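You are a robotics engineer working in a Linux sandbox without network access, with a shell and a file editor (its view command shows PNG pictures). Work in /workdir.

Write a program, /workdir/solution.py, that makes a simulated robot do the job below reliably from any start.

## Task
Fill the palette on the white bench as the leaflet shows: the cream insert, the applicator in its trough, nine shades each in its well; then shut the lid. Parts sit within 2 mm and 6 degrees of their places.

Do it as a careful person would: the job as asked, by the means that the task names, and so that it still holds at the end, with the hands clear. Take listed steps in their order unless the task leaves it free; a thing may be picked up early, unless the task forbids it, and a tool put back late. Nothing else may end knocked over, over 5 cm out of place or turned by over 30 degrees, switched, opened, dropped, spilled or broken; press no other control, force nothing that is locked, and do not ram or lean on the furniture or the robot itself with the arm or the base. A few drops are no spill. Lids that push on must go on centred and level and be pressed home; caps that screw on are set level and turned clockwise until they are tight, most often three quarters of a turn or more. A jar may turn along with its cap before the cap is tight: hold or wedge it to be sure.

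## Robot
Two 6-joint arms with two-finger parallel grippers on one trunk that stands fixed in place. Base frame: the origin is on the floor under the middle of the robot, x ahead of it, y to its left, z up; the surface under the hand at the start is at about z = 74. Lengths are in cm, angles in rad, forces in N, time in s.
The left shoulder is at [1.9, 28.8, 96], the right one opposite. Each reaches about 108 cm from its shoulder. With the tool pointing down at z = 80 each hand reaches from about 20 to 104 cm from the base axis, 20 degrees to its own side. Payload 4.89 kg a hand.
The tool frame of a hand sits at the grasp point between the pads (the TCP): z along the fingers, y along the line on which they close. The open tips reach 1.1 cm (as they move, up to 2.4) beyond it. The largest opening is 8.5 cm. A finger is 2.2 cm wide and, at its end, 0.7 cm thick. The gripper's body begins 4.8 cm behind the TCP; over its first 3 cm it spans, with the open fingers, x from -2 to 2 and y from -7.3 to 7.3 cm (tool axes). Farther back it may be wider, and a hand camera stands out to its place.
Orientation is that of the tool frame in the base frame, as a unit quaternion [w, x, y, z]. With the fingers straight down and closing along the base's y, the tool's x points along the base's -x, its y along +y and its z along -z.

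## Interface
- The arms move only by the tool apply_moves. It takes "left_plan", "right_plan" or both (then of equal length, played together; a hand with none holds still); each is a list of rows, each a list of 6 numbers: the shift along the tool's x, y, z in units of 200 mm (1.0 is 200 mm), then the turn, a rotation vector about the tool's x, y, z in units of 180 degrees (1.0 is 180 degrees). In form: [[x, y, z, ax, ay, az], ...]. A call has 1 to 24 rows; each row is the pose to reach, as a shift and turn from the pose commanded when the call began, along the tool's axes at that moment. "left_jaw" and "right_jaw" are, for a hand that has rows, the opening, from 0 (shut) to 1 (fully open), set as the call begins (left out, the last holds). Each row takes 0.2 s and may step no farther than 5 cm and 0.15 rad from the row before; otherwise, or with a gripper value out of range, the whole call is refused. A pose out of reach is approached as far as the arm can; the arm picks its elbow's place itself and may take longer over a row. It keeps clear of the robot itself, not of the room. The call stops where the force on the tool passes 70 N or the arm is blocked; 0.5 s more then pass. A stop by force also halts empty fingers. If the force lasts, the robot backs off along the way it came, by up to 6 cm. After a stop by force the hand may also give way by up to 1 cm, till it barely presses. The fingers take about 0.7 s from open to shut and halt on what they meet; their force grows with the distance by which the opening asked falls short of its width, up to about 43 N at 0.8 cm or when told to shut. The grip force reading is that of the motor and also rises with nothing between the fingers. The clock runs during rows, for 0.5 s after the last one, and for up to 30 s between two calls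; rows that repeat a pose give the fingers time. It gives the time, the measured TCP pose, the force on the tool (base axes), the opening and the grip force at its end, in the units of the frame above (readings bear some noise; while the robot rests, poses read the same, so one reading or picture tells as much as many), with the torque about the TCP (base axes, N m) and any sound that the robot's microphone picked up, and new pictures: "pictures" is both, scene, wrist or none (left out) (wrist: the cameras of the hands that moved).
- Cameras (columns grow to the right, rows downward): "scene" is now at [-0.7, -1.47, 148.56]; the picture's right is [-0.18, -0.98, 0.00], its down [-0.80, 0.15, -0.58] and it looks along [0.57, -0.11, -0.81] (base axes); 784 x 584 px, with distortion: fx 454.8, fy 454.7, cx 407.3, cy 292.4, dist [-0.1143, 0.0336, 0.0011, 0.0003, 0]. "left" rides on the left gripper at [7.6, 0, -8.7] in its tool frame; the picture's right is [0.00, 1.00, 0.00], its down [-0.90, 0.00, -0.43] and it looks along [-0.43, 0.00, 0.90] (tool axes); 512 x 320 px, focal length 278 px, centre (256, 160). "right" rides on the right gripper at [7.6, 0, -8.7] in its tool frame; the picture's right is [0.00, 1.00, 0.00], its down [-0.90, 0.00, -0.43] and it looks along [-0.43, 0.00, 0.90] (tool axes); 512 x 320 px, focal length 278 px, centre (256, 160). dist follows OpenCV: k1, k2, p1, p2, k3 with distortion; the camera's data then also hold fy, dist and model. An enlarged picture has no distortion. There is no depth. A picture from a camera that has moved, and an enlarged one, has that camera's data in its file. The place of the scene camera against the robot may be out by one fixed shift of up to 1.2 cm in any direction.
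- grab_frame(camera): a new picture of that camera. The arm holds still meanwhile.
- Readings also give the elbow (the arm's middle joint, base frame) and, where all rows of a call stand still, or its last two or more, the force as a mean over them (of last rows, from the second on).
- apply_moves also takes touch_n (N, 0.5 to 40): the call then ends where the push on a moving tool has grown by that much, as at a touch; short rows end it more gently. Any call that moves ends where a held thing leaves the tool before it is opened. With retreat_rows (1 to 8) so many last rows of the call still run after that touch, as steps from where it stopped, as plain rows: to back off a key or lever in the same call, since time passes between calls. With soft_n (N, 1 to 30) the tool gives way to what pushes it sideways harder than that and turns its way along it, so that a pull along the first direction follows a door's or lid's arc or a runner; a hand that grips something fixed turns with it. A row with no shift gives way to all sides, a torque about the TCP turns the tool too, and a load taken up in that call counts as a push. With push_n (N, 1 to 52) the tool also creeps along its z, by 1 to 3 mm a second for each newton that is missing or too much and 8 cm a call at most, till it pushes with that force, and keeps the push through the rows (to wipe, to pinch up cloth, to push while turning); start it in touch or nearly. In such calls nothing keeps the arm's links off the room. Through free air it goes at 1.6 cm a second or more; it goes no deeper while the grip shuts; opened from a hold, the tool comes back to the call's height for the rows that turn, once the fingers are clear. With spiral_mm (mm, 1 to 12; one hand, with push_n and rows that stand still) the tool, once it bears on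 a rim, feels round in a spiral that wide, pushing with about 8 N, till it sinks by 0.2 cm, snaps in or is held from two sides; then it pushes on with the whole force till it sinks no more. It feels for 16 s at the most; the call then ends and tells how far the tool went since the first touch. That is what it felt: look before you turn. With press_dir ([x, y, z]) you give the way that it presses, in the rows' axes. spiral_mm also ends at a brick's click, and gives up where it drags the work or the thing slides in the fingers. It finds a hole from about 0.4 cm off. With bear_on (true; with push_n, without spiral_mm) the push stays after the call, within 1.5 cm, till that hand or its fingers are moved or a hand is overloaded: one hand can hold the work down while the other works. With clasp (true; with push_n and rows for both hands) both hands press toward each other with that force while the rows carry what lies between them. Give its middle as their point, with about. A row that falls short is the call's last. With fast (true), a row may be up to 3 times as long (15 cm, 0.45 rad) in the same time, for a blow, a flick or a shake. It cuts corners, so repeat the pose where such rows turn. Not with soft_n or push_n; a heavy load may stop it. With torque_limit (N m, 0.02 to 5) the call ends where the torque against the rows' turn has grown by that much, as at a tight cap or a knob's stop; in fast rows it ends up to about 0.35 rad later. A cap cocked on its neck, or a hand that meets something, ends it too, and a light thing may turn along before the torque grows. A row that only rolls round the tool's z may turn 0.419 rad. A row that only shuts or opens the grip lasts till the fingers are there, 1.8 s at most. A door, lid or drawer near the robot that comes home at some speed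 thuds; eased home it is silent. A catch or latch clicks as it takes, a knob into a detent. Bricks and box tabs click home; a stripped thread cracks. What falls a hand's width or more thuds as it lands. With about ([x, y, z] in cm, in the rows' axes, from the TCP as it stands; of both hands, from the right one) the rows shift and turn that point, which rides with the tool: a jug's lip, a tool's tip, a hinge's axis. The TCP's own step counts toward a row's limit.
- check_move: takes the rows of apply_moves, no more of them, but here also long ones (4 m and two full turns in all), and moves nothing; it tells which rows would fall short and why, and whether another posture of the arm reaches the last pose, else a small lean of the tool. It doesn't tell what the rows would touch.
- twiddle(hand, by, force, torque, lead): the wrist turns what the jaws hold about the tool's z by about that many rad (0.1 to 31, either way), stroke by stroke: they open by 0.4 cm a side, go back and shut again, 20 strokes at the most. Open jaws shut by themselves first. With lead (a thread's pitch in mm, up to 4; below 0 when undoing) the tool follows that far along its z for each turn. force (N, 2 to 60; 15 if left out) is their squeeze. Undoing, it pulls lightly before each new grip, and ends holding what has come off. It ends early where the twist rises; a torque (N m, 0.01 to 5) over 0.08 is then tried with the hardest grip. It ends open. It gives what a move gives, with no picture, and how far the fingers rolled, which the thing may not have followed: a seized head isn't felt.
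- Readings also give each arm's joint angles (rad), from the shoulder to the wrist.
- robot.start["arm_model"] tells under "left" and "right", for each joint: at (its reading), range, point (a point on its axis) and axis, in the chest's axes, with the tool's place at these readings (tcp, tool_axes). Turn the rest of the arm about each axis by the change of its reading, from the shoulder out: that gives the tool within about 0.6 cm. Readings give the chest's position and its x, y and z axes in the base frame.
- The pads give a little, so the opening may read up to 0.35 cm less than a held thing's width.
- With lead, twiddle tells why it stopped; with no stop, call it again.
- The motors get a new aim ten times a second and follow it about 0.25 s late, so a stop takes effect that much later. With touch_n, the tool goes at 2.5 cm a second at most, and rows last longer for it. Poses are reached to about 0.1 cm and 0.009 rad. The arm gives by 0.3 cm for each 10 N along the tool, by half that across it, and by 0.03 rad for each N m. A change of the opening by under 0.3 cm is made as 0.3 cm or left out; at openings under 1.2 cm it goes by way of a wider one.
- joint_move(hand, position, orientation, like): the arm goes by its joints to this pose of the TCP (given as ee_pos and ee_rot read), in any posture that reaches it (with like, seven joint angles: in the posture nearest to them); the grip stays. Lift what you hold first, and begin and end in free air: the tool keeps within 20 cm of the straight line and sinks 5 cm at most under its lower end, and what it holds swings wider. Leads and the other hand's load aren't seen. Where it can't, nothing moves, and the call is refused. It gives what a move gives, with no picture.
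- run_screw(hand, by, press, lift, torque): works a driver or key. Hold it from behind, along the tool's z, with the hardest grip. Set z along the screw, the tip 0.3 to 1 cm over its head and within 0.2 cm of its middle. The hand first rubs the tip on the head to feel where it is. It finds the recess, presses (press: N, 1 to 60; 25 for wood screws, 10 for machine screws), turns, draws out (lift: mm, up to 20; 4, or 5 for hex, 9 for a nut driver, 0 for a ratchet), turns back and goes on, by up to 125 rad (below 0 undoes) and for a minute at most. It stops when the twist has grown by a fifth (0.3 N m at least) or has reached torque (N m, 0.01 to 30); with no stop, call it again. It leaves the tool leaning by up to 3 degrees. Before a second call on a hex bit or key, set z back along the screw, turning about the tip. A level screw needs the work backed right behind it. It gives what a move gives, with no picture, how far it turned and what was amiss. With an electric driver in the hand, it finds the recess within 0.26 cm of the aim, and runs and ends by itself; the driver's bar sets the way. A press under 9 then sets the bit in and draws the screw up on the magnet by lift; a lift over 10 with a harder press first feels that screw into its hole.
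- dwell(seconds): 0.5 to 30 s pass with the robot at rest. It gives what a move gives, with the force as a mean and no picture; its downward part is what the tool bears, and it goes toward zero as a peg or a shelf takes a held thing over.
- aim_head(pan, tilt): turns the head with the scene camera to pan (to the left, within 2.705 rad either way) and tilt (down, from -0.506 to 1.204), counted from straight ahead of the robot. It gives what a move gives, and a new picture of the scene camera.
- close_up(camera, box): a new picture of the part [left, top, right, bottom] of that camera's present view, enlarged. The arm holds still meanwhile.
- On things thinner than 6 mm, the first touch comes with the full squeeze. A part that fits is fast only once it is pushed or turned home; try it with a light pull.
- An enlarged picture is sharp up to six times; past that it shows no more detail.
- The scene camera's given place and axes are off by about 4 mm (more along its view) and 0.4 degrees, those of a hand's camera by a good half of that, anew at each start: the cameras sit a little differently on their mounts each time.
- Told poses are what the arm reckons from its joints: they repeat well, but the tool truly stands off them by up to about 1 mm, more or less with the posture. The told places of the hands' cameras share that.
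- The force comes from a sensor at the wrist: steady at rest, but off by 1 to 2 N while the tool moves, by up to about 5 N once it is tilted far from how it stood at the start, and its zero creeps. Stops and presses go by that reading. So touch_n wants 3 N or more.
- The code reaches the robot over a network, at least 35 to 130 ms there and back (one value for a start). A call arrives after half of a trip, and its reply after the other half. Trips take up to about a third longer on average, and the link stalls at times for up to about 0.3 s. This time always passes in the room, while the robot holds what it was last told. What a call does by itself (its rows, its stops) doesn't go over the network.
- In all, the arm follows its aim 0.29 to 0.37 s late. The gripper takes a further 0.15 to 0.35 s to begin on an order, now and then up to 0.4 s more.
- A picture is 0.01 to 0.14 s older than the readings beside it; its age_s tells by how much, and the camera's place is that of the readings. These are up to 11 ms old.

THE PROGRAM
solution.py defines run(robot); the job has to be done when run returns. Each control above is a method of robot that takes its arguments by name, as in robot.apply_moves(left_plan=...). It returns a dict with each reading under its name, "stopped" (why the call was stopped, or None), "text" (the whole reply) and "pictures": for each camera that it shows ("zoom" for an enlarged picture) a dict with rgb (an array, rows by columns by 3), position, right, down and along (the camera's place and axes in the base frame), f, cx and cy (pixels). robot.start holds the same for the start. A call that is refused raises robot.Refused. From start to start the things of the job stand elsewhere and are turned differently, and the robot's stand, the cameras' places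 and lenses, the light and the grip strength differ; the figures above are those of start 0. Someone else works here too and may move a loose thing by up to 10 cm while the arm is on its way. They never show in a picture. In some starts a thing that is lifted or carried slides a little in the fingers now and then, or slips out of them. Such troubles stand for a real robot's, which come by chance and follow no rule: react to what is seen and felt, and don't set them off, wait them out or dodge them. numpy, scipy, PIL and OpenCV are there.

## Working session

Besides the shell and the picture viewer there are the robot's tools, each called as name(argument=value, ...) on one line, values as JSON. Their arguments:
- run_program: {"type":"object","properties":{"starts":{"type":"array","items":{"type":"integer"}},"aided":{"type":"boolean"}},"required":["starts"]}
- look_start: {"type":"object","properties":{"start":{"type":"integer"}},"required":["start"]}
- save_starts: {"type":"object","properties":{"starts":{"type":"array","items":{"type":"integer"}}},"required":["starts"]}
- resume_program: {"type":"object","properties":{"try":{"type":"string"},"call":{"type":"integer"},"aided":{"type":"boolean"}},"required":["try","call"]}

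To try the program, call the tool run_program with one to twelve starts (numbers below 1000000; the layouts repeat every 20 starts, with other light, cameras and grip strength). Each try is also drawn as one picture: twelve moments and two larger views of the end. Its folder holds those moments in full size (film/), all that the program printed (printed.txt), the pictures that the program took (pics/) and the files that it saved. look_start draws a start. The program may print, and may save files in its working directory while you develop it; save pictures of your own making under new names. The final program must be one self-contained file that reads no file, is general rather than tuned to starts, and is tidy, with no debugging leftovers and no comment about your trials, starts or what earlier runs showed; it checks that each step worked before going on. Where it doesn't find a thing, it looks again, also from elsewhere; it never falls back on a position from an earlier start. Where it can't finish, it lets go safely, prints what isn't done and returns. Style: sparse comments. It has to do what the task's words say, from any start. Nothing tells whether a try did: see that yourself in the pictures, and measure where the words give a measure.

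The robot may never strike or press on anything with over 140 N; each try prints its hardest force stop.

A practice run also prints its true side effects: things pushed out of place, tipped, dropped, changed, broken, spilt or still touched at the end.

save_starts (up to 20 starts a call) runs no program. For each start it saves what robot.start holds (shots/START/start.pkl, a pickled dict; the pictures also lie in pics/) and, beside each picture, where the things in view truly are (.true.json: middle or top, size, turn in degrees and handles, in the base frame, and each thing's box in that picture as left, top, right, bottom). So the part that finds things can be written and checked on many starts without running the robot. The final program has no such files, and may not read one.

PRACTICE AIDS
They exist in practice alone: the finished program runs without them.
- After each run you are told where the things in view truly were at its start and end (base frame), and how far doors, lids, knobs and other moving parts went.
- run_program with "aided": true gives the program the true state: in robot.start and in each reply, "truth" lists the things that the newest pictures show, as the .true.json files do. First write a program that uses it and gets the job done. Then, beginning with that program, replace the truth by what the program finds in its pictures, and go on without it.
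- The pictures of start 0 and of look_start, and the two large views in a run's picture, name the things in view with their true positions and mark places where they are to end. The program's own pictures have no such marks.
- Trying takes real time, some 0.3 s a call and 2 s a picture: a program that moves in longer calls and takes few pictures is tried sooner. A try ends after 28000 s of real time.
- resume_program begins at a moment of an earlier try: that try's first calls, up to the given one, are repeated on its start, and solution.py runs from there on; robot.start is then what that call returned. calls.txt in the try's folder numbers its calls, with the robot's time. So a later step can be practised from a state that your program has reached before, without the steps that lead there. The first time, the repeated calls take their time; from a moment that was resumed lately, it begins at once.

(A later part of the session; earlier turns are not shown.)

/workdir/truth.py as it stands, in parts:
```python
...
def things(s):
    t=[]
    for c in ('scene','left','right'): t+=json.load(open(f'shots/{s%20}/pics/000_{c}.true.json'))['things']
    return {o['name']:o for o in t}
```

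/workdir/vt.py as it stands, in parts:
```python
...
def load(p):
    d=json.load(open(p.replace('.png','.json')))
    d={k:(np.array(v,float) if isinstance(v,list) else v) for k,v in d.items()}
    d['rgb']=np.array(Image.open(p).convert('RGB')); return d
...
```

```bash
cd /workdir && sed -n 1,330p src/c_job.py
```

```text
# ---------------------------------------------------------------- the job

CARRY_HEIGHT = 1.9
SAFE_HEIGHT = 13.5
OVER_LEAFLET = BENCH + 33
FREE = (0.3, 0.3, 0.6, 0.2, 0.2, 0.1)
LEVEL = (0.15, 0.15, 0.01, 0.001, 0.001, 0.01)
LOOKALIKES = {"peach": "cocoa", "cocoa": "peach"}


class Stuck(Exception):
    """The job can't go on."""


def yaws_like(yaw, period):
    """The wrist's turns that match a yaw, those with the camera toward the robot first."""
    period = period or np.pi / 12
    return sorted((y for y in wrap(yaw, period) + period * np.arange(-12, 13) if abs(y) < 2.2), key=abs)


def lid_edge(angle, length=LID_LENGTH):
    return np.array([0.0, HINGE_Y - length * np.cos(angle), length * np.sin(angle)])


OPEN_LID = np.array([lid_edge(LID_OPEN, length) + [x, 0, 0] for length in np.linspace(0.5, LID_LENGTH, 15)
                     for x in np.linspace(-PALETTE_HALF[0], PALETTE_HALF[0], 13)])


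def lid_gap(palette, poses, boxes):
    lid = palette(OPEN_LID)
    return min(inside_boxes(pose.local(lid), boxes).min() for pose in poses)


def best_of(fits):
    return max(fits, key=lambda found: found[1])


class Job:
    def __init__(self, robot):
        self.robot = robot
        self.hands = [Hand(robot, name, robot.start) for name in ("left", "right")]
        self.seen, self.false_leads = {}, []
        self.drawn = np.zeros(3)
        self.left_to_do = [INSERT, APPLICATOR, *PANS]

    @property
    def palette(self):
        return self.seen["palette"]

    @property
    def safe(self):
        """The height of the grasp point at which the fingers pass over the open lid."""
        return BENCH + PALETTE_HEIGHT + SAFE_HEIGHT

    def place_of(self, hand, part):
        """Where a part's frame is to end."""
        if part is PALETTE:
            offset = np.zeros(3)
        elif part is APPLICATOR:
            offset = [0, TROUGH_Y, -0.5]
        else:
            offset = WELLS.get(part.name, 0) + np.array([0, POCKET_Y, -POCKET_DEPTH - part.heights[0]])
        return self.palette.at_height(hand.rim) @ Pose.level(offset, 0)

    # ------------------------------------------------------------ getting about

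    def rise(self, hand):
        if hand.tips < BENCH + PALETTE_HEIGHT + 0.8:
            hand.lift_off()
        if hand.aim.p[2] < self.safe - 0.5:
            hand.go_to_height(self.safe)

    def park(self, hand):
        if not hand.parked:
            self.rise(hand)
            hand.go(Pose.level([min(hand.aim.p[0], 65), hand.aim.p[1], OVER_LEAFLET], hand.aim.yaw),
                    Pose.level([55, 45 * hand.side, BENCH + 40], 0))
            hand.parked = True

    def nearer_hand(self, point):
        divide = self.palette.p[1] + 2 if "palette" in self.seen else 0.0
        hand, other = self.hands if point[1] > divide else self.hands[::-1]
        self.park(other)
        return hand

    def hand_for(self, point):
        hand = self.nearer_hand(point)
        if hand.rim is None:
            self.prepare(hand)
        return hand

    def fly(self, hand, goal, **options):
        """Over the lid to a pose, and gently down. Tells whether nothing was in the way."""
        self.rise(hand)
        level = max(self.safe, goal.p[2], hand.aim.p[2] if hand.aim.p[0] > 66 else 0)
        arrived = hand.go(hand.aim.at_height(max(level, hand.aim.p[2])), goal.at_height(level),
                          goal.at_height(max(self.safe, goal.p[2])), rest=1, **options)
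        return arrived and (goal.p[2] >= self.safe or hand.go(goal, step=1, rest=1, touch_n=5))

    def look_down(self, hand, point, yaw, half=None, height=0.0, past=3.0, aside=0.0, **options):
        stand = Pose.level([*point[:2], self.safe + height], yaw)
        self.fly(hand, stand.nudged(np.r_[past, aside, 0, 0, 0, 0]), **options)
        return hand.look(point, half) if half else hand.look()

    def look_from_high(self, hand, point, half, aside=0.0):
        return self.look_down(hand, point, 0.0, half, OVER_LEAFLET - self.safe, -3, aside)

    def route(self, hand, goal, boxes):
        """The lowest short way to the goal that keeps clear of the lid."""
        start = hand.aim
        margin = min(1.2, lid_gap(self.palette, (start, goal), boxes) - 0.15)

        def clear(path):
            return all(lid_gap(self.palette, between(a, b), boxes) > margin for a, b in zip([start] + path, path))

        if clear([goal]):
            return [goal]
        level = max(start.p[2], goal.p[2])
        around = self.palette(grid(np.arange(-18, 19, 3), np.arange(-3, 31, 3)))
        stops = [np.array([*p[:2], level + rise]) for p in around for rise in (0, 3, 6)
                 if np.hypot(*p[:2]) > 33 and p[0] < max(start.p[0], goal.p[0]) + 6]
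        stops.sort(key=lambda p: apart(p, start.p) + apart(p, goal.p) + 6 * (p[2] - level))
        for stop in stops:
            for yaw in (start.yaw, goal.yaw):
                if clear([Pose.level(stop, yaw), goal]):
                    return [Pose.level(stop, yaw), goal]
        return [start.at_height(self.safe + 1), goal.at_height(self.safe + 1), goal]

    def carry(self, hand, part, held, goal):
        boxes = np.r_[hand_boxes(hand.width), part.box(held)]
        for stop in self.route(hand, goal, boxes):
            if not hand.go(stop, step=3, rest=1) or not hand.holds(part):
                return False
        return True

    # ------------------------------------------------------------ finding things

    def avoided(self, part):
        others = [self.seen[name].p for name in self.seen if name == LOOKALIKES.get(part.name)]
        return others + [place for name, place in self.false_leads if name == part.name]

    def lies_there(self, part, pose):
        """Whether views from several sides agree on a find, which they don't on a print on the leaflet."""
        hand, centre = self.nearer_hand(pose.p), np.array([*pose.p[:2], BENCH + 1.0])
        places = []
        for aside in (-8, 8, 0):
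            match = part.spot(self.look_from_high(hand, centre, max(part.half) + 3, aside), centre, 2.5)
            if match and any(apart(match[1].p, place) < 1.0 for place in places):
                return True
            places += [match[1].p] if match else []
        return False

    def best_match(self, part, searches):
        last = self.seen.get(part.name)
        for _ in range(3):
            matches = [match for view, centre, radius in searches
                       if (match := part.spot(view, centre, radius, self.avoided(part)))]
            if not matches:
                break
            score, pose = max(matches, key=lambda match: match[0] - (apart(match[1].p, last.p) / 150 if last else 0))
            if score > 0.8 or self.lies_there(part, pose):
                self.seen[part.name] = pose
                return True
            self.false_leads.append((part.name, pose.p))
        return False

    def survey(self, parts, pan=0.0):
        """Looks over the bench with the head camera."""
        for hand in self.hands:
            self.park(hand)
        frame = View(picture_of(self.robot.aim_head(pan=pan, tilt=0.92)))
        searches = []
        for y in (36, 0, -36):
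            centre = np.array([57, y, BENCH + 1.4])
            reply = self.robot.close_up(camera="scene", box=zoom_box(frame, frame.camera, centre, 26))
            searches.append((View(picture_of(reply), frame.white), centre, 27))
        return all([self.best_match(part, searches) for part in parts])

    def sweep(self, part):
        """Looks over the bench with the hands' cameras."""
        searches = []
        for hand, other in (self.hands, self.hands[::-1]):
            self.park(other)
            for x, y in itertools.product((40, 58, 74), (6, 34)):
                centre = np.array([x, y * hand.side, BENCH + 1.0])
                searches.append((self.look_from_high(hand, centre, 16), centre, 16))
        return self.best_match(part, searches)

    def search(self, part, hand=None):
        """Looks for a part from several sides of where it was, then all over the bench."""
        self.false_leads = []
        if part.name in self.seen and hand:
            centre = np.array([*self.seen[part.name].p[:2], BENCH + 1.0])
            for yaw, past in ((0, -3), (1.5, -3), (-1.5, -3), (0, -10)):
                view = self.look_down(hand, centre, yaw, 14, height=9, past=past)
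                if self.best_match(part, [(view, centre, 13)]):
                    return
        if not (self.survey([part]) or self.sweep(part) or self.survey([part], 0.4) or self.survey([part], -0.4)):
            raise Stuck(f"the {part.name} is nowhere to be seen")

    def measure_palette(self, hand):
        for _ in range(4):
            guess = self.palette.at_height(hand.rim or BENCH + PALETTE_HEIGHT)
            view = self.look_down(hand, guess.p, yaws_like(guess.yaw, QUARTER)[0], past=-2)
            match = PALETTE.spot(view, guess.p, 12)
            if match and apart(match[1].p, guess.p) > 3:
                self.seen["palette"] = match[1]
            elif match:
                depth = 0.03 if hand.rim else 0.4
                pose, share = fit([view], PALETTE.outline, match[1], (0.3, 0.3, depth, 0.002, 0.002, 0.05), 0.5)
                if share > 0.6:
                    self.seen["palette"] = Pose.level([*pose.p[:2], guess.p[2]], pose.yaw)
                    return view
            else:
                self.search(PALETTE)
                self.park(self.hands[hand is self.hands[0]])
        raise Stuck("the palette can't be measured")

    def touch_front(self, hand, height):
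        """Sets the fingertips on the palette's front wall, or on the lid over it. Gives their height."""
        yaw = yaws_like(self.palette.yaw + QUARTER, np.pi)[0]
        above = tips_at(self.palette([0, TROUGH_Y, height + 0.9]), yaw, 2.6)
        return hand.tips if self.fly(hand, above, width=2.6) and hand.feel_down_to(above.p[2] - 1.8) else None

    def prepare(self, hand):
        """Feels the rim's height and learns, from views of the palette, how the camera sits on the hand."""
        for _ in range(3):
            hand.white = self.measure_palette(hand).white
            rim = self.touch_front(hand, 0.0)
            if rim is None:
                continue
            centre, yaw = self.palette.at_height(rim).p, yaws_like(self.palette.yaw, QUARTER)[0]
            hand.lift_off()
            hand.go(hand.aim.moved(3.5 * UP), Pose.level(centre + 7 * UP, yaw), rest=1)
            views = [hand.look()] + [self.look_down(hand, centre, turn, 10, past=-1) for turn in (1.4, 0, -1.4)]
            matches = [PALETTE.spot(view, centre, 2) for view in views]
            if all(matches):
                mount, pose, share = calibrate([(view, match[1]) for view, match in zip(views, matches)],
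                                               PALETTE.outline, self.palette.at_height(rim))
                if share > 0.75:
                    hand.mount, hand.rim, self.seen["palette"] = mount, rim, pose
                    return
        raise Stuck(f"the {hand.name} camera can't be checked against the palette")

    # ------------------------------------------------------------ picking up

    def grips(self, hand, part, pose, palette, missed=()):
        """The hand's poses for taking a part that keep clear of the lid, the best first."""
        yaws, shifts = yaws_like(pose.yaw, part.period), [0.0]
        if part is INSERT and apart(pose.p, self.rails.p) < 3:
            # The rails lie under two of its ribs: fingers closing on those would take the tray along.
            yaws = [yaw for yaw in yaws if abs(wrap(yaw - self.rails.yaw, np.pi)) > QUARTER / 2]
        elif part is INSERT:
            shifts = [0.0, -PITCH, PITCH]
        swing = pose.swing * min(1.0, 0.6 / pose.tilt) if part.leans_much(pose) else 0 * UP
        uphill = np.cross(UP, pose.swing) / pose.tilt if part in PANS and pose.tilt > 0.09 else 0 * UP
        rated = []
        for yaw, shift in itertools.product(yaws, shifts):
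            along = spin(UP * yaw)[:, 0] @ uphill
            tips = Pose.leaning(pose.p, yaw, swing).nudged(np.r_[shift + 0.5 * along, -hand.middle, -part.depth, 0, 0, 0])
            goal = tips.nudged(np.r_[UP * tip_reach(part.width), 0, 0, 0])
            gap = lid_gap(palette, [goal.moved(UP * rise) for rise in (0, 2.5, 5.5)], hand_boxes(part.opening))
            fingers = palette.local(tips(grid((-1.1, 1.1), np.array([-1, 1]) * (part.opening / 2 + FINGER))))
            on_rim = (np.abs(fingers[:, :2]) < PALETTE_HALF).all(1) & (np.abs(fingers - [0, POCKET_Y, 0]).max(1) > POCKET_HALF)
            tried = sum(apart(goal.p, old.p) < 1.5 and abs(wrap(yaw - old.yaw, np.pi)) < 0.5 for old in missed)
            cost = 0.3 * abs(yaw) + 0.5 * abs(shift) + 4 * (uphill @ uphill - along ** 2)
            if gap > 0.4:
                rated.append((cost + (gap < 1.2) + 3 * on_rim.any() + 2.5 * tried, goal))
        return [goal for _, goal in sorted(rated, key=lambda pair: pair[0])]

    def slide_palette(self, hand, shift):
        """Draws the palette over the bench with the fingertips on its front wall."""
        self.measure_palette(hand)
        start = self.palette.p
        if self.touch_front(hand, 0.0) is not None:
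            hand.go(hand.aim.moved(-0.2 * UP))
            hand.go(hand.aim.moved(shift), step=0.4, rest=1)
            self.seen["palette"] = self.palette.moved(shift)
        self.measure_palette(hand)
        self.drawn += (self.palette.p - start) * [1, 1, 0]

    def make_room(self, hand, part, pose, attempt):
        away = spin(UP * (0, 0.7, -0.7)[attempt % 3]) @ -self.palette.R[:, 1]
        needed = (d for d in np.arange(0.5, 8, 0.5) if self.grips(hand, part, pose, self.palette.moved(away * d)))
        self.slide_palette(hand, away * (next(needed, 4.0) + 0.3))

    def measure(self, part, views, guesses):
        """A loose part's pose, which may be tilted, and how well it fits."""
        fits = [fit(facing, part.outline, guess, FREE) for guess in guesses
                if (facing := [view for view in views if view.faces(guess)])]
        fits = [(part.upright(pose), share) for pose, share in fits
                if part not in PANS or any(part.likeness(view, pose) for view in views)]
        return best_of(fits + [(None, 0.0)])

    def locate(self, hand, part, yaw, closely):
        """Measures a part from over the lid, if need be from several sides. Gives the views that show it."""
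        centre, size = self.seen[part.name].p, max(part.half)
        if not closely:
            view = self.look_down(hand, centre, yaw, size + 2.8, past=4 - size * 0.6)
            match = part.spot(view, centre, 2.8, self.avoided(part))
            if match and match[0] > 0.6:
                pose, share = fit([view], part.outline, match[1], (0.3, 0.3, 1.0, 0.01, 0.01, 0.1))
                if share > 0.6:
                    self.seen[part.name] = part.upright(pose)
                    return [view]
        centre = np.array([*centre[:2], hand.rim])
        views = [self.look_down(hand, centre, turn, size + 4.5, past=-2) for turn in around(hand)]
        matches = [part.spot(view, centre, 4.5, self.avoided(part), leaning) for view in views for leaning in (False, True)]
        guesses = [match[1] for match in matches if match]
        pose, share = self.measure(part, views, guesses + triangulated(views, guesses))
        if share < 0.55:
            return []
        self.seen[part.name] = pose
        return views

    def on_perch(self, hand, part, view, pose):
        """The finer pose of a part that rests in its tray as it should, else the pose as it is."""
        perch = hand.rim + part.perch
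        if abs(pose.p[2] - perch) > 0.3 or part.leans_much(pose) or apart(pose.p, self.palette.p) < 9:
            return pose
        level, share = fit([view], part.outline, Pose.level(view.at_height(pose.p, perch), pose.yaw), LEVEL, 0.15)
        return level if share > 0.6 else pose

    def pick(self, part, fumbled):
        """Finds a part and grips it. Gives the hand and the part's pose in it."""
        shifts, missed = 0, []
        for attempt in range(12):
            if part.name not in self.seen:
```

```bash
cd /workdir && sed -n 331,640p src/c_job.py; cat ed.py; cat sm.py; cat tr.sh; cat vw.py; cat ov.py
```

```text
                self.search(part)
            hand = self.hand_for(self.seen[part.name].p)
            options = self.grips(hand, part, self.seen[part.name], self.palette)
            if options or fumbled:
                views = self.locate(hand, part, options[0].yaw if options else 0.0, fumbled or attempt > 2)
                if not views:
                    self.search(part, hand)
                    continue
                options = self.grips(hand, part, self.seen[part.name], self.palette, missed)
            pose = self.seen[part.name]
            if fumbled and part in PANS and apart(pose.p, self.place_of(hand, part).p) < 0.15:
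                return hand, None
            if not options:
                self.make_room(hand, part, pose, shifts)
                shifts += 1
                continue
            top = max(part.corners(pose)[:, 2].max(), hand.rim + 0.5)
            if not self.fly(hand, tips_at(np.array([*pose.p[:2], top + 1.5]), options[0].yaw, part.opening), width=part.opening):
                self.measure_palette(hand)
                continue
            near = hand.look(pose.p, max(part.half) + 1)
            if near.faces(pose):
                pose, share = self.measure(part, [*views, near], [pose])
                if share < 0.65 or fit([near], part.outline, pose, LEVEL, 0.15)[1] < 0.5:
                    continue
                self.seen[part.name] = pose = self.on_perch(hand, part, near, pose)
            options = [goal for goal in self.grips(hand, part, pose, self.palette, missed) if abs(goal.yaw - hand.aim.yaw) < 0.3]
            if options:
                missed.append(options[0])
                if held := self.grip(hand, part, pose, options[0], 0.27 if len(missed) < 4 else 0.12):
                    return hand, held
        raise Stuck(f"the {part.name} can't be picked up")

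    def grip(self, hand, part, pose, goal, least):
        """Takes a part if the fingertips get at least that far down its sides. Gives its pose in the hand."""
        above = goal.nudged(np.r_[0, 0, part.depth + 0.5 + np.sin(min(pose.tilt, 0.6)), 0, 0, 0])
        hand.go(above.at_height(max(above.p[2], hand.aim.p[2])), above)
        hand.feel_to(goal)
        held = hand.pose.inverse() @ pose
        raised = 0.0 if part.leans_much(pose) else pose.tilt
        if held.p[2] + raised + tip_reach(part.width) > least:
            if hand.tips < goal.p[2] - tip_reach(part.width) + 0.1 or hand.stopped:
                hand.go(hand.aim.moved(UP * (tip_reach(part.width) - tip_reach(part.opening)) * bool(hand.stopped) / 2))
            hand.set_jaw(part.squeeze)
            if hand.holds(part):
                held = hand.pose.inverse() @ pose
                return Pose.leaning([held.p[0], hand.middle, held.p[2]], 0, held.swing)
            hand.set_jaw(part.opening)
        return None

    # ------------------------------------------------------------ putting in

    def in_hand(self, hand, view, part, held):
        """Measures the held part anew, for it may have slid in the fingers."""
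        expected = hand.pose @ held
        pose, share = fit([view], part.held_outline, expected, (0.06, 0.06, 0.01, 0.003, 0.01, 0.02), 0.2)
        if share < 0.6 or abs(expected.change_to(pose)[0]) > 0.12:
            starts = [expected.moved(-slide * UP).nudged(np.r_[0, 0, 0, 0, lean, 0])
                      for slide in (0.2, 0.5, -0.2) for lean in (0, -0.3, 0.3)]
            pose, share = best_of([fit([view], part.held_outline, start, (0.02, 0.05, 0.3, 0.003, 0.15, 0.02), 0.25)
                                   for start in starts])
        if share < 0.55:
            return held
        held = hand.pose.inverse() @ pose
        hand.middles.append(held.p[1])
        return Pose([held.p[0], hand.middle, held.p[2]], held.R)

    def find_place(self, hand, view, part):
        """Measures a part's place on the edges around it. None if they aren't where they were."""
        base = INSERT if part in PANS else PALETTE
        expected = self.place_of(hand, base)
        pose, share = fit([view], base.outline, expected, LEVEL)
        return pose @ expected.inverse() @ self.place_of(hand, part) if share > 0.6 else None

    def sight(self, hand, part, held):
        """Measures the held part and its place from close by."""
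        view = hand.look(hand.pose([-0.6, 0, -2.4]), max(3.0, part.half[0] * 1.1))
        held = self.in_hand(hand, view, part, held)
        if part not in PANS:
            view = hand.look()
        return held, self.find_place(hand, view.hidden_by(part.box(held) + np.array([[-0.1], [0.1]])), part)

    def stand_over(self, hand, part, held, place, yaw, height):
        """The hand's pose that has the part over its place and nothing lower than `height` over the rim."""
        yaw += wrap(place.yaw - held.yaw - yaw, part.period) if part.period else 0.0
        middle = spin(UP * yaw) @ held(UP * sum(part.heights) / 2)
        lowest = min(-tip_reach(hand.width), part.corners(held)[:, 2].min())
        return Pose.level([*(place.p - middle)[:2], hand.rim + height - lowest], yaw)

    def line_up(self, hand, part, held, place, yaw):
        """Lowers a part to just over its place and trims its stand on what the camera shows."""
        goal = self.stand_over(hand, part, held, place, yaw, 0.08)
        hand.go(goal.at_height(hand.aim.p[2]))
        hand.go(goal.moved(0.6 * UP), step=1)
        if hand.feel_down_to(goal.p[2], 0.15):
            return False, held
        for _ in range(3):
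            hand.settle(goal)
            if not hand.holds(part):
                break
            held, found = self.sight(hand, part, held)
            goal = self.stand_over(hand, part, held, found or place, yaw, 0.08)
            error = hand.pose.change_to(goal)
            if np.hypot(*error[:2]) < 0.04 and abs(error[5]) * part.half[0] < 0.04 and error[2] < 0.1:
                break
        return hand.holds(part), held

    def put_in(self, hand, part, held):
        """Carries a part to its place and lets it go there, unless it is lost on the way."""
        for _ in range(6):
            lowest = min(-tip_reach(hand.width), part.corners(held)[:, 2].min())
            hand.go_to_height(hand.rim + CARRY_HEIGHT - lowest, step=0.6)
            if not hand.holds(part):
                return
            place = self.place_of(hand, part)
            yaw = yaws_like(place.yaw, part.period or QUARTER)[0]
            lookout = self.stand_over(hand, part, held, place, yaw, CARRY_HEIGHT)
            if part in PANS:
                lookout = lookout.nudged(np.r_[2.0, 0, 0, 0, 0, 0])
            if not self.carry(hand, part, held, lookout):
                continue
            if part is INSERT:
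                hand.go(lookout.moved(-1.2 * UP), step=1, rest=1)
            held, found = self.sight(hand, part, held)
            if found is None or PALETTE.rim_share(hand.look().hidden_by(part.box(held)), self.palette) < 0.6:
                self.measure_palette(hand)
                self.fly(hand, self.stand_over(hand, part, held, self.place_of(hand, part), yaw, CARRY_HEIGHT))
                continue
            ready, held = self.line_up(hand, part, held, found, yaw)
            if ready:
                if part is INSERT:
                    hand.feel_down_to(hand.aim.p[2] - 0.1 - POCKET_DEPTH)
                hand.set_jaw(part.width + 0.65)
                return
        raise Stuck(f"the {part.name} can't be brought to its place")

    def inspect(self, hand, part, half):
        """Views of a part's place from three sides, each set right on the edges around that place."""
        for _ in range(2):
            place, views = self.place_of(hand, part), []
            for yaw in np.array([1.5, 0, -1.5]) * (1 if hand.aim.yaw > 0 else -1):
                view = self.look_down(hand, place.p, yaw, half, past=-3)
                if found := self.find_place(hand, view, part):
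                    view.camera = place @ found.inverse() @ view.camera
                    views.append(view)
            if len(views) > 1:
                return views
            self.measure_palette(hand)
        return []

    def check(self, hand, part, views):
        """A part's pose in the views, or None if it isn't near its place."""
        place = self.place_of(hand, part)
        best = fit(views, part.outline, place, (0.2, 0.2, 0.3, 0.1, 0.1, 0.05), 0.2)
        if best[1] < 0.75:
            matches = [match for view in views if (match := part.spot(view, place.p + 0.2 * UP, 1.5))]
            best = best_of([best] + [self.measure(part, views, pose) for _, pose in matches])
        pose, share = best
        if share < 0.5 or part in PANS and not any(part.likeness(view, pose) for view in views):
            return None
        if part is APPLICATOR and pose.p[2] < place.p[2] + 0.45:
            pose, _ = fit(views, part.outline, Pose.level([*pose.p[:2], place.p[2]], pose.yaw), LEVEL, 0.2)
        return pose

    def is_seated(self, hand, part, pose):
        place = self.place_of(hand, part)
        highest = pose.p[2] + part.half[0] * part.lean(pose)
        return apart(pose.p, place.p) < 0.14 and highest < place.p[2] + 0.19

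    def pinch_home(self, hand, pose, place):
        """Shuts the fingers over a well, which shoves a pan that rests on its ribs until it drops in."""
        off = place.local(pose.p)[:2] - 1.3 * (place.R.T @ pose.R[:, 2])[:2]
        along_y = abs(off[1]) > abs(off[0])
        yaw = yaws_like(place.yaw + (0 if along_y else QUARTER), np.pi)[0]
        stand = Pose.level(place.p, yaw)
        x, y, _ = stand.local(pose.p)
        opening = 2 * (PAN_HALF + abs(y) + 0.45)
        if self.fly(hand, tips_at(stand([x, -hand.middle, 1.2]), yaw, opening), width=opening):
            hand.feel_down_to(hand.rim + 0.03 + tip_reach(2.6))
            hand.set_jaw(2.2)
            hand.set_jaw(3.2)

    def roll_home(self, hand, pose, place):
        """Rolls the applicator in its trough with one fingertip; the other hangs outside the palette."""
        yaw, opening = yaws_like(place.yaw, np.pi)[0], 3.4
        x, y, _ = place.local(pose.p)
        finger = np.clip(y, -0.3, 0.3)
        above = tips_at(place([x, finger - opening / 2 - 0.35, 1.2]), yaw, opening)
        if self.fly(hand, above, width=opening) and hand.feel_down_to(above.p[2] - 1.1, 0.06):
            hand.go(hand.aim.moved(place.R @ [-x, np.clip(-2 * y, -0.35 - finger, 0.35 - finger), 0]), step=0.1, rest=1)

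    def seat(self, hand, part):
        """Checks a part that was let go and nudges it home if need be."""
        for nudges in range(6):
            views = self.inspect(hand, part, max(part.half) + 2)
            pose = self.check(hand, part, views) if views else None
            if pose is None:
                return False
            self.seen[part.name], place = pose, self.place_of(hand, part)
            if self.is_seated(hand, part, pose):
                return True
            if part in PANS and apart(pose.p, place.p) < 1.2 and nudges < 5:
                self.pinch_home(hand, pose, place)
            elif part is APPLICATOR and pose.p[2] < hand.rim - 0.2 and nudges < 5:
                self.roll_home(hand, pose, place)
            else:
                return False

    def fill(self, part):
        for _ in range(6):
            hand, held = self.pick(part)
            self.put_in(hand, part, held)
            self.seen[part.name] = Pose.level([*hand.pose.p[:2], hand.rim], hand.pose.yaw)
            if hand.width < part.width + 0.3:
                hand.set_jaw(part.opening)
            if apart(hand.pose.p, self.place_of(hand, part).p) < 6 and self.seat(hand, part):
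                self.left_to_do.remove(part)
                return
        raise Stuck(f"the {part.name} won't sit in its place")

    def go_over(self):
        """Looks whether every part still sits in its place, and puts back on the list any that doesn't."""
        hand = self.hand_for(self.palette.p)
        views = self.inspect(hand, INSERT, 8)
        for part in (INSERT, APPLICATOR, *PANS):
            pose = self.check(hand, part, views) if views else None
            if not (pose and self.is_seated(hand, part, pose)) and not self.seat(hand, part):
                self.left_to_do.append(part)

    # ------------------------------------------------------------ the lid

    def swing_lid(self, hand):
        """Forks the fingers over the lid's edge, lifts it past upright and lets it down."""
        opening, yaw = 5.0, yaws_like(self.palette.yaw, np.pi)[0]

        def fork(degrees, side):
            angle = np.radians(degrees)
            depth = 1.6 if degrees > 45 else min(1.6, opening * np.tan(angle) - 0.3)
            return tips_at(self.palette(lid_edge(angle) - [0, side * (opening / 2 - 0.2), depth]), yaw, opening)

        if not self.fly(hand, fork(140, 0.6), width=opening):
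            return
        hand.go(*[fork(degrees, 1) for degrees in range(140, 79, -10)], step=1)
        hand.go(*[fork(degrees, -1) for degrees in (60, 50, 40, 30, 20, 15, 10, 6)], step=0.7)
        hand.go(hand.aim.moved(-1.5 * self.palette.R[:, 1]), step=0.3)

    def press_lid(self, hand):
        """Presses the lid's front until it is home. Tells whether it is."""
        if self.touch_front(hand, 2.0) is None and not hand.feel_down_to(hand.aim.p[2] - 2.0):
            return False
        if hand.tips < hand.rim + LID_SHUT_HEIGHT / 2:
            return False
        for _ in range(14):
            if hand.lift > 42 or (hand.lift > 10 and hand.clicked and hand.tips < hand.rim + LID_SHUT_HEIGHT + 0.1):
                break
            hand.go(hand.aim.moved(-0.25 * UP), step=0.1, rest=1)
        hand.go(hand.aim.moved(1.5 * UP), step=0.2)
        return hand.feel_down_to(hand.aim.p[2] - 2.0) and abs(hand.tips - hand.rim - LID_SHUT_HEIGHT) < 0.15

    def shut_lid(self):
        for _ in range(3):
            hand = self.hand_for(self.palette(lid_edge(LID_OPEN)))
            self.measure_palette(hand)
            hand.clicked = False
            self.swing_lid(hand)
            if self.press_lid(hand):
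                return
        raise Stuck("the lid won't shut")

    # ------------------------------------------------------------ the whole

    def do(self):
        self.survey([PALETTE, *self.left_to_do])
        if "palette" not in self.seen:
            self.search(PALETTE)
        for _ in range(2):
            for part in list(self.left_to_do):
                self.fill(part)
            if np.linalg.norm(self.drawn) > 4:
                self.slide_palette(self.hand_for(self.palette.p), -0.6 * self.drawn)
            self.go_over()
            if not self.left_to_do:
                self.shut_lid()
                return
        raise Stuck("not all parts stay in their places")

    def let_go(self):
        for hand in self.hands:
            if hand.grip > 5 and hand.width > 0.4:
                hand.feel_down_to(BENCH + tip_reach(hand.width), 0.2)
                hand.set_jaw(hand.width + 1)
            self.park(hand)


def run(robot):
    job = Job(robot)
    try:
        job.do()
    except (Stuck, robot.Refused) as reason:
        undone = [part.name for part in job.left_to_do] + ["lid"]
        print(f"Stopped: {reason}. Not done: {', '.join(undone)}.")
    job.let_go()
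def sub(p, pairs):
    p='/workdir/src/'+p
    s=open(p).read()
    for a,b in pairs:
        assert s.count(a)==1, (s.count(a), a)
        s=s.replace(a,b)
    open(p,'w').write(s)
"""summary of tries: sm.py 014"""
import sys,glob,re,os
for d in sorted(glob.glob('runs/'+sys.argv[1]+'*'),key=lambda s:int(s.split('start')[-1])):
    if not os.path.exists(d+'/trace.txt'): continue
    out=[];cur=''
    for l in open(d+'/trace.txt'):
        c=l[1:l.index(']')] if l.startswith('[') else '?'
        if m:=re.search(r'> fill\s+(\w+)',l): out.append(' '+m[1][:4]+':')
        elif '> pinch' in l: out.append('P')
        elif '> roll' in l: out.append('R')
        elif '> make_room' in l: out.append('D')
        elif '> search' in l: out.append('S')
        elif '> sweep' in l: out.append('W')
        elif '> lies_there' in l: out.append('l')
        elif '> go_over' in l: out.append(' OVER:')
        elif '> swing' in l: out.append(' LID:')
        elif '< grip' in l: out.append('g' if 'None' not in l else 'G!')
        elif '< is_seated' in l: out.append('+' if 'True' in l else '-')
        elif '< check' in l and 'None' in l: out.append('?')
        elif '< press_lid' in l: out.append('+' if 'True' in l else '-')
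        elif '< find_place' in l and 'None' in l: out.append('f')
        elif '< touch_front' in l and 'None' in l and ' 0.00 ' in l: out.append('t')
        elif 'left the tool' in l: out.append('[LOST@%s]'%c)
        elif '!!' in l: out.append('{%s@%s}'%(l.split('!!')[1].strip()[:38],c))
        elif m:=re.search(r'in_hand.*<(\S+) \S+ (\S+) y\S+ t(\S+)> -> <(\S+) \S+ (\S+) y\S+ t(\S+)>',l):
            if abs(float(m[2])-float(m[5]))>0.08: out.append('(z%+.2f@%s)'%(float(m[5])-float(m[2]),c))
    print(d[5:],''.join(out))
#!/bin/bash
# tr.sh run from to [all]
if [ -z "$4" ]; then F='< fit|< spot'; else F='^$'; fi
grep -Ev "$F" runs/$1/trace.txt | awk -F'[][]' -v a=${2:-0} -v b=${3:-9999} '$2>=a && $2<=b' | sed 's/   */ /g; s/ t0.000//g' | cut -c1-${W:-170}
import sys, pickle, cv2, numpy as np
from PIL import Image, ImageDraw
def show(run, ids, out='/tmp/v.png', cols=3, scale=1.0):
    L = pickle.load(open(f'{run}/views.pkl','rb'))
    ims=[]
    for i in ids:
        im=Image.fromarray(cv2.imdecode(L[i]['pic']['rgb'],1))
        k=512*scale/im.width
        im=im.resize((int(im.width*k),int(im.height*k)),Image.LANCZOS)
        ImageDraw.Draw(im).text((3,3),f'V{i}',fill=(0,255,0)); ims.append(im)
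    w=max(i.width for i in ims); h=max(i.height for i in ims)
    W=Image.new('RGB',(w*cols,h*((len(ims)+cols-1)//cols)))
    for k,i in enumerate(ims): W.paste(i,((k%cols)*w,(k//cols)*h))
    W.save(out)
if __name__=='__main__':
    import glob
    run=glob.glob('runs/'+sys.argv[1]+'*')[0] if '_' not in sys.argv[1] else 'runs/'+sys.argv[1]
    show(run,[int(a) for a in sys.argv[4:]],cols=int(sys.argv[2]),scale=float(sys.argv[3]))
import pickle, cv2, numpy as np, glob, sys
src=''.join(open('/workdir/src/'+f).read() for f in ('a_vision.py','b_hand.py','c_job.py'))
exec(src, globals())
np.set_printoptions(suppress=True, linewidth=200, precision=3)
def P(x,y,z,yaw): return Pose.level([x,y,z],np.radians(yaw))
def fmt(v): return '<%.2f %.2f %.2f y%.1f t%.3f>' % (*v.p, np.degrees(v.yaw), v.tilt)
_c={}
def getview(run,i):
    if run not in _c: _c[run]=pickle.load(open(glob.glob('/workdir/runs/'+run+'*')[0]+'/views.pkl','rb'))
    d=_c[run][i]; pic=dict(d['pic'],rgb=cv2.imdecode(d['pic']['rgb'],1))
    v=View(pic,d['white'],d['mount'],Pose(*d['tool']) if d['tool'] else None,d['boxes']); v.rgb=pic['rgb']; return v
def draw(view,poses,outline,traces=(),k=2,gain=1.0):
    im=cv2.resize(np.clip(view.rgb*gain,0,255).astype(np.uint8),None,fx=k,fy=k,interpolation=cv2.INTER_CUBIC)
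    for pose,col in zip(poses,[(0,255,0),(0,255,255),(255,0,255)]):
        for p in view.pixels(pose(outline.points[:,::4].reshape(-1,3))):
            cv2.circle(im,tuple(int(round(x)) for x in (p+.5)*k-.5),1,col,-1)
    for t in traces:
        for p in t.pixels: cv2.drawMarker(im,tuple(int(round(x)) for x in (p+.5)*k-.5),(255,255,255),cv2.MARKER_TILTED_CROSS,7)
    return im
def save(ims,cols=2,out='/tmp/v.png'):
    h=max(i.shape[0] for i in ims); w=max(i.shape[1] for i in ims)
    W=np.zeros((h*((len(ims)+cols-1)//cols),w*cols,3),np.uint8)
    for k,i in enumerate(ims): W[k//cols*h:k//cols*h+i.shape[0],k%cols*w:k%cols*w+i.shape[1]]=i
    cv2.imwrite(out,W[...,::-1])
BY={p.name:p for p in PANS+[INSERT,APPLICATOR,PALETTE]}
```

```bash
cd /workdir && cat truth.py | head -40; python3 - <<'E'
import json,glob,numpy as np
for s in range(20):
    f=glob.glob(f'shots/{s}/pics/*scene*.true.json')
    T=json.load(open(f[0]))
    T=T if isinstance(T,list) else T.get('things',T)
    if s==0: print([o['name'] for o in T]); print(T[0])
    break
E
grep -h -B1 '< find_place' runs/01[34]*/trace.txt | grep '< fit' | sed 's/.* \([0-9.]*\))$/\1/' | sort | uniq -c | tr '\n' ';'
```

```text
import json, numpy as np
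def things(s):
    t=[]
    for c in ('scene','left','right'): t+=json.load(open(f'shots/{s%20}/pics/000_{c}.true.json'))['things']
    return {o['name']:o for o in t}
['papaya palette', 'nine well insert', 'square ivory matte pan', 'round peach metallic pan', 'square lemon shimmer pan', 'square pink metallic pan', 'round coral red matte pan', 'square marigold satin pan', 'square lilac matte pan', 'round berry glitter pan', 'round cocoa satin pan', 'sponge applicator', 'square lagoon matte pan', 'square fern shimmer pan', 'left eyeshadow tray', 'right eyeshadow tray']
{'name': 'papaya palette', 'centre': [48.0, -8.3, 74.6], 'size': [12.4, 14.5, 1.2], 'yaw': -127.0, 'tilt': 0, 'foot_top_z': [74.0, 75.2], 'box': [350, 268, 441, 350]}
      3 0.00;      1 0.23;      1 0.57;      1 0.58;      2 0.60;      3 0.66;      1 0.67;      1 0.68;      1 0.70;      2 0.71;      2 0.72;      1 0.74;      1 0.83;      1 0.87;      1 0.91;      3 0.92;      6 0.93;      1 0.94;      2 0.95;      4 0.96;      4 0.97;      5 0.98;      1 0.99;    246 1.00;
```

```bash
cd /workdir && python3 - <<'E'
from truth import *
need='ivory peach lemon pink coral marigold lilac berry cocoa'.split()
for s in range(20):
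    T=things(s); ins=T['nine well insert']; c=np.array(ins['centre'])
    pans=[np.array(o['centre'])-c for n,o in T.items() if any(k in n for k in need)]
    near=min(pans,key=np.linalg.norm)
    trays=[o for n,o in T.items() if 'tray' in n]
    tr=min(trays,key=lambda o:np.linalg.norm(np.array(o['centre'])-c))
    b=np.degrees(np.arctan2(near[1],near[0]))
    print(s,len(pans),'bearing-tray %.0f'%((b-tr['yaw']+90)%180-90),'d %.1f'%np.linalg.norm(near),'ins-tray yaw %.0f'%((ins['yaw']-tr['yaw']+45)%90-45),tr['size'],tr['name'])
E
grep -h -B1 '< find_place' runs/01[34]*/trace.txt | grep -A1 -E '< fit.* 0\.[678][0-9]\)' | cut -c1-170 | grep -v '^--' | head -40
```

```text
0 9 bearing-tray -90 d 9.4 ins-tray yaw 0 [28.0, 28.0, 1.3] right eyeshadow tray
1 9 bearing-tray -90 d 9.4 ins-tray yaw 0 [28.0, 28.0, 1.3] right eyeshadow tray
2 9 bearing-tray -90 d 9.4 ins-tray yaw 0 [28.0, 28.0, 1.3] right eyeshadow tray
3 9 bearing-tray 80 d 9.4 ins-tray yaw -10 [28.0, 28.0, 1.7] left eyeshadow tray
4 9 bearing-tray 88 d 9.4 ins-tray yaw -2 [28.0, 28.0, 1.7] left eyeshadow tray
5 9 bearing-tray 86 d 9.4 ins-tray yaw -4 [28.0, 28.0, 1.7] left eyeshadow tray
6 9 bearing-tray 90 d 9.3 ins-tray yaw 0 [28.0, 28.0, 1.3] right eyeshadow tray
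7 9 bearing-tray 90 d 9.4 ins-tray yaw 0 [28.0, 28.0, 1.3] right eyeshadow tray
8 9 bearing-tray -84 d 9.4 ins-tray yaw 6 [28.0, 28.0, 1.7] left eyeshadow tray
9 9 bearing-tray -90 d 9.4 ins-tray yaw 0 [28.0, 28.0, 1.3] right eyeshadow tray
10 9 bearing-tray -90 d 9.4 ins-tray yaw 0 [28.0, 28.0, 1.3] right eyeshadow tray
[63]    < fit (V25)  <51.54 -7.82 75.18 y167.9 t0.000> (0.15 0.15 0.01 0.00 0.00 0.01) -> (<51.52 -7.80 75.18 y167.8 t0.000> 0.83)
[63]   < find_place  right V25 insert -> <51.30 -8.83 75.00 y167.8 t0.000>
[46]    < fit (V17)  <48.03 -8.36 75.19 y-126.7 t0.000> (0.15 0.15 0.01 0.00 0.00 0.01) -> (<48.00 -8.32 75.19 y-126.6 t0.000> 0.87)
[46]   < find_place  right V17 insert -> <48.84 -8.95 75.01 y-126.6 t0.000>
[145]   < fit (V47)  <48.79 -8.97 75.01 y-126.4 t0.000> (0.15 0.15 0.01 0.00 0.00 0.01) -> (<48.72 -9.22 75.01 y-124.1 t0.000> 0.68)
[145]  < find_place  left V47 ivory -> <53.44 -8.32 75.06 y-124.1 t0.000>
[147]   < fit (V48)  <48.79 -8.97 75.01 y-126.4 t0.000> (0.15 0.15 0.01 0.00 0.00 0.01) -> (<48.68 -9.24 75.01 y-124.4 t0.000> 0.71)
[147]  < find_place  left V48 ivory -> <53.41 -8.35 75.06 y-124.4 t0.000>
[158]   < fit (V50)  <48.79 -8.97 75.01 y-126.4 t0.000> (0.15 0.15 0.01 0.00 0.00 0.01) -> (<48.71 -9.24 75.01 y-124.1 t0.000> 0.71)
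[158]  < find_place  left V50 ivory -> <53.43 -8.33 75.06 y-124.1 t0.000>
[160]   < fit (V51)  <48.79 -8.97 75.01 y-126.4 t0.000> (0.15 0.15 0.01 0.00 0.00 0.01) -> (<48.67 -9.22 75.01 y-124.5 t0.000> 0.72)
[160]  < find_place  left V51 ivory -> <53.40 -8.35 75.06 y-124.5 t0.000>
[169]   < fit (V52)  <48.79 -8.97 75.01 y-126.4 t0.000> (0.15 0.15 0.01 0.00 0.00 0.01) -> (<48.94 -8.93 75.02 y-124.2 t0.000> 0.60)
[169]  < find_place  left V52 ivory -> None
[171]   < fit (V53)  <48.79 -8.97 75.01 y-126.4 t0.000> (0.15 0.15 0.01 0.00 0.00 0.01) -> (<48.74 -9.23 75.01 y-124.1 t0.000> 0.66)
[171]  < find_place  left V53 ivory -> <53.47 -8.32 75.06 y-124.1 t0.000>
[173]   < fit (V54)  <48.79 -8.97 75.01 y-126.4 t0.000> (0.15 0.15 0.01 0.00 0.00 0.01) -> (<48.69 -9.23 75.01 y-124.3 t0.000> 0.67)
[173]  < find_place  left V54 ivory -> <53.41 -8.34 75.06 y-124.3 t0.000>
[184]   < fit (V56)  <48.79 -8.97 75.01 y-126.4 t0.000> (0.15 0.15 0.01 0.00 0.00 0.01) -> (<48.75 -9.22 75.01 y-124.1 t0.000> 0.66)
[184]  < find_place  left V56 ivory -> <53.47 -8.31 75.06 y-124.1 t0.000>
[186]   < fit (V57)  <48.79 -8.97 75.01 y-126.4 t0.000> (0.15 0.15 0.01 0.00 0.00 0.01) -> (<48.67 -9.21 75.01 y-124.4 t0.000> 0.70)
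[186]  < find_place  left V57 ivory -> <53.40 -8.32 75.06 y-124.4 t0.000>
[195]   < fit (V58)  <48.79 -8.97 75.01 y-126.4 t0.000> (0.15 0.15 0.01 0.00 0.00 0.01) -> (<48.96 -8.90 75.02 y-124.1 t0.000> 0.60)
[195]  < find_place  left V58 ivory -> None
[197]   < fit (V59)  <48.79 -8.97 75.01 y-126.4 t0.000> (0.15 0.15 0.01 0.00 0.00 0.01) -> (<48.72 -9.23 75.01 y-124.1 t0.000> 0.66)
[197]  < find_place  left V59 ivory -> <53.44 -8.32 75.06 y-124.1 t0.000>
[199]   < fit (V60)  <48.79 -8.97 75.01 y-126.4 t0.000> (0.15 0.15 0.01 0.00 0.00 0.01) -> (<48.67 -9.21 75.01 y-124.4 t0.000> 0.74)
[199]  < find_place  left V60 ivory -> <53.39 -8.33 75.06 y-124.4 t0.000>
[55]    < fit (V19)  <69.88 -5.77 75.14 y-154.1 t0.000> (0.15 0.15 0.01 0.00 0.00 0.01) -> (<69.86 -5.74 75.14 y-154.2 t0.000> 0.72)
[55]   < find_place  right V19 insert -> <70.32 -6.69 74.96 y-154.2 t0.000>Traceback (most recent call last):
  File "<stdin>", line 8, in <module>
ValueError: min() iterable argument is empty
```

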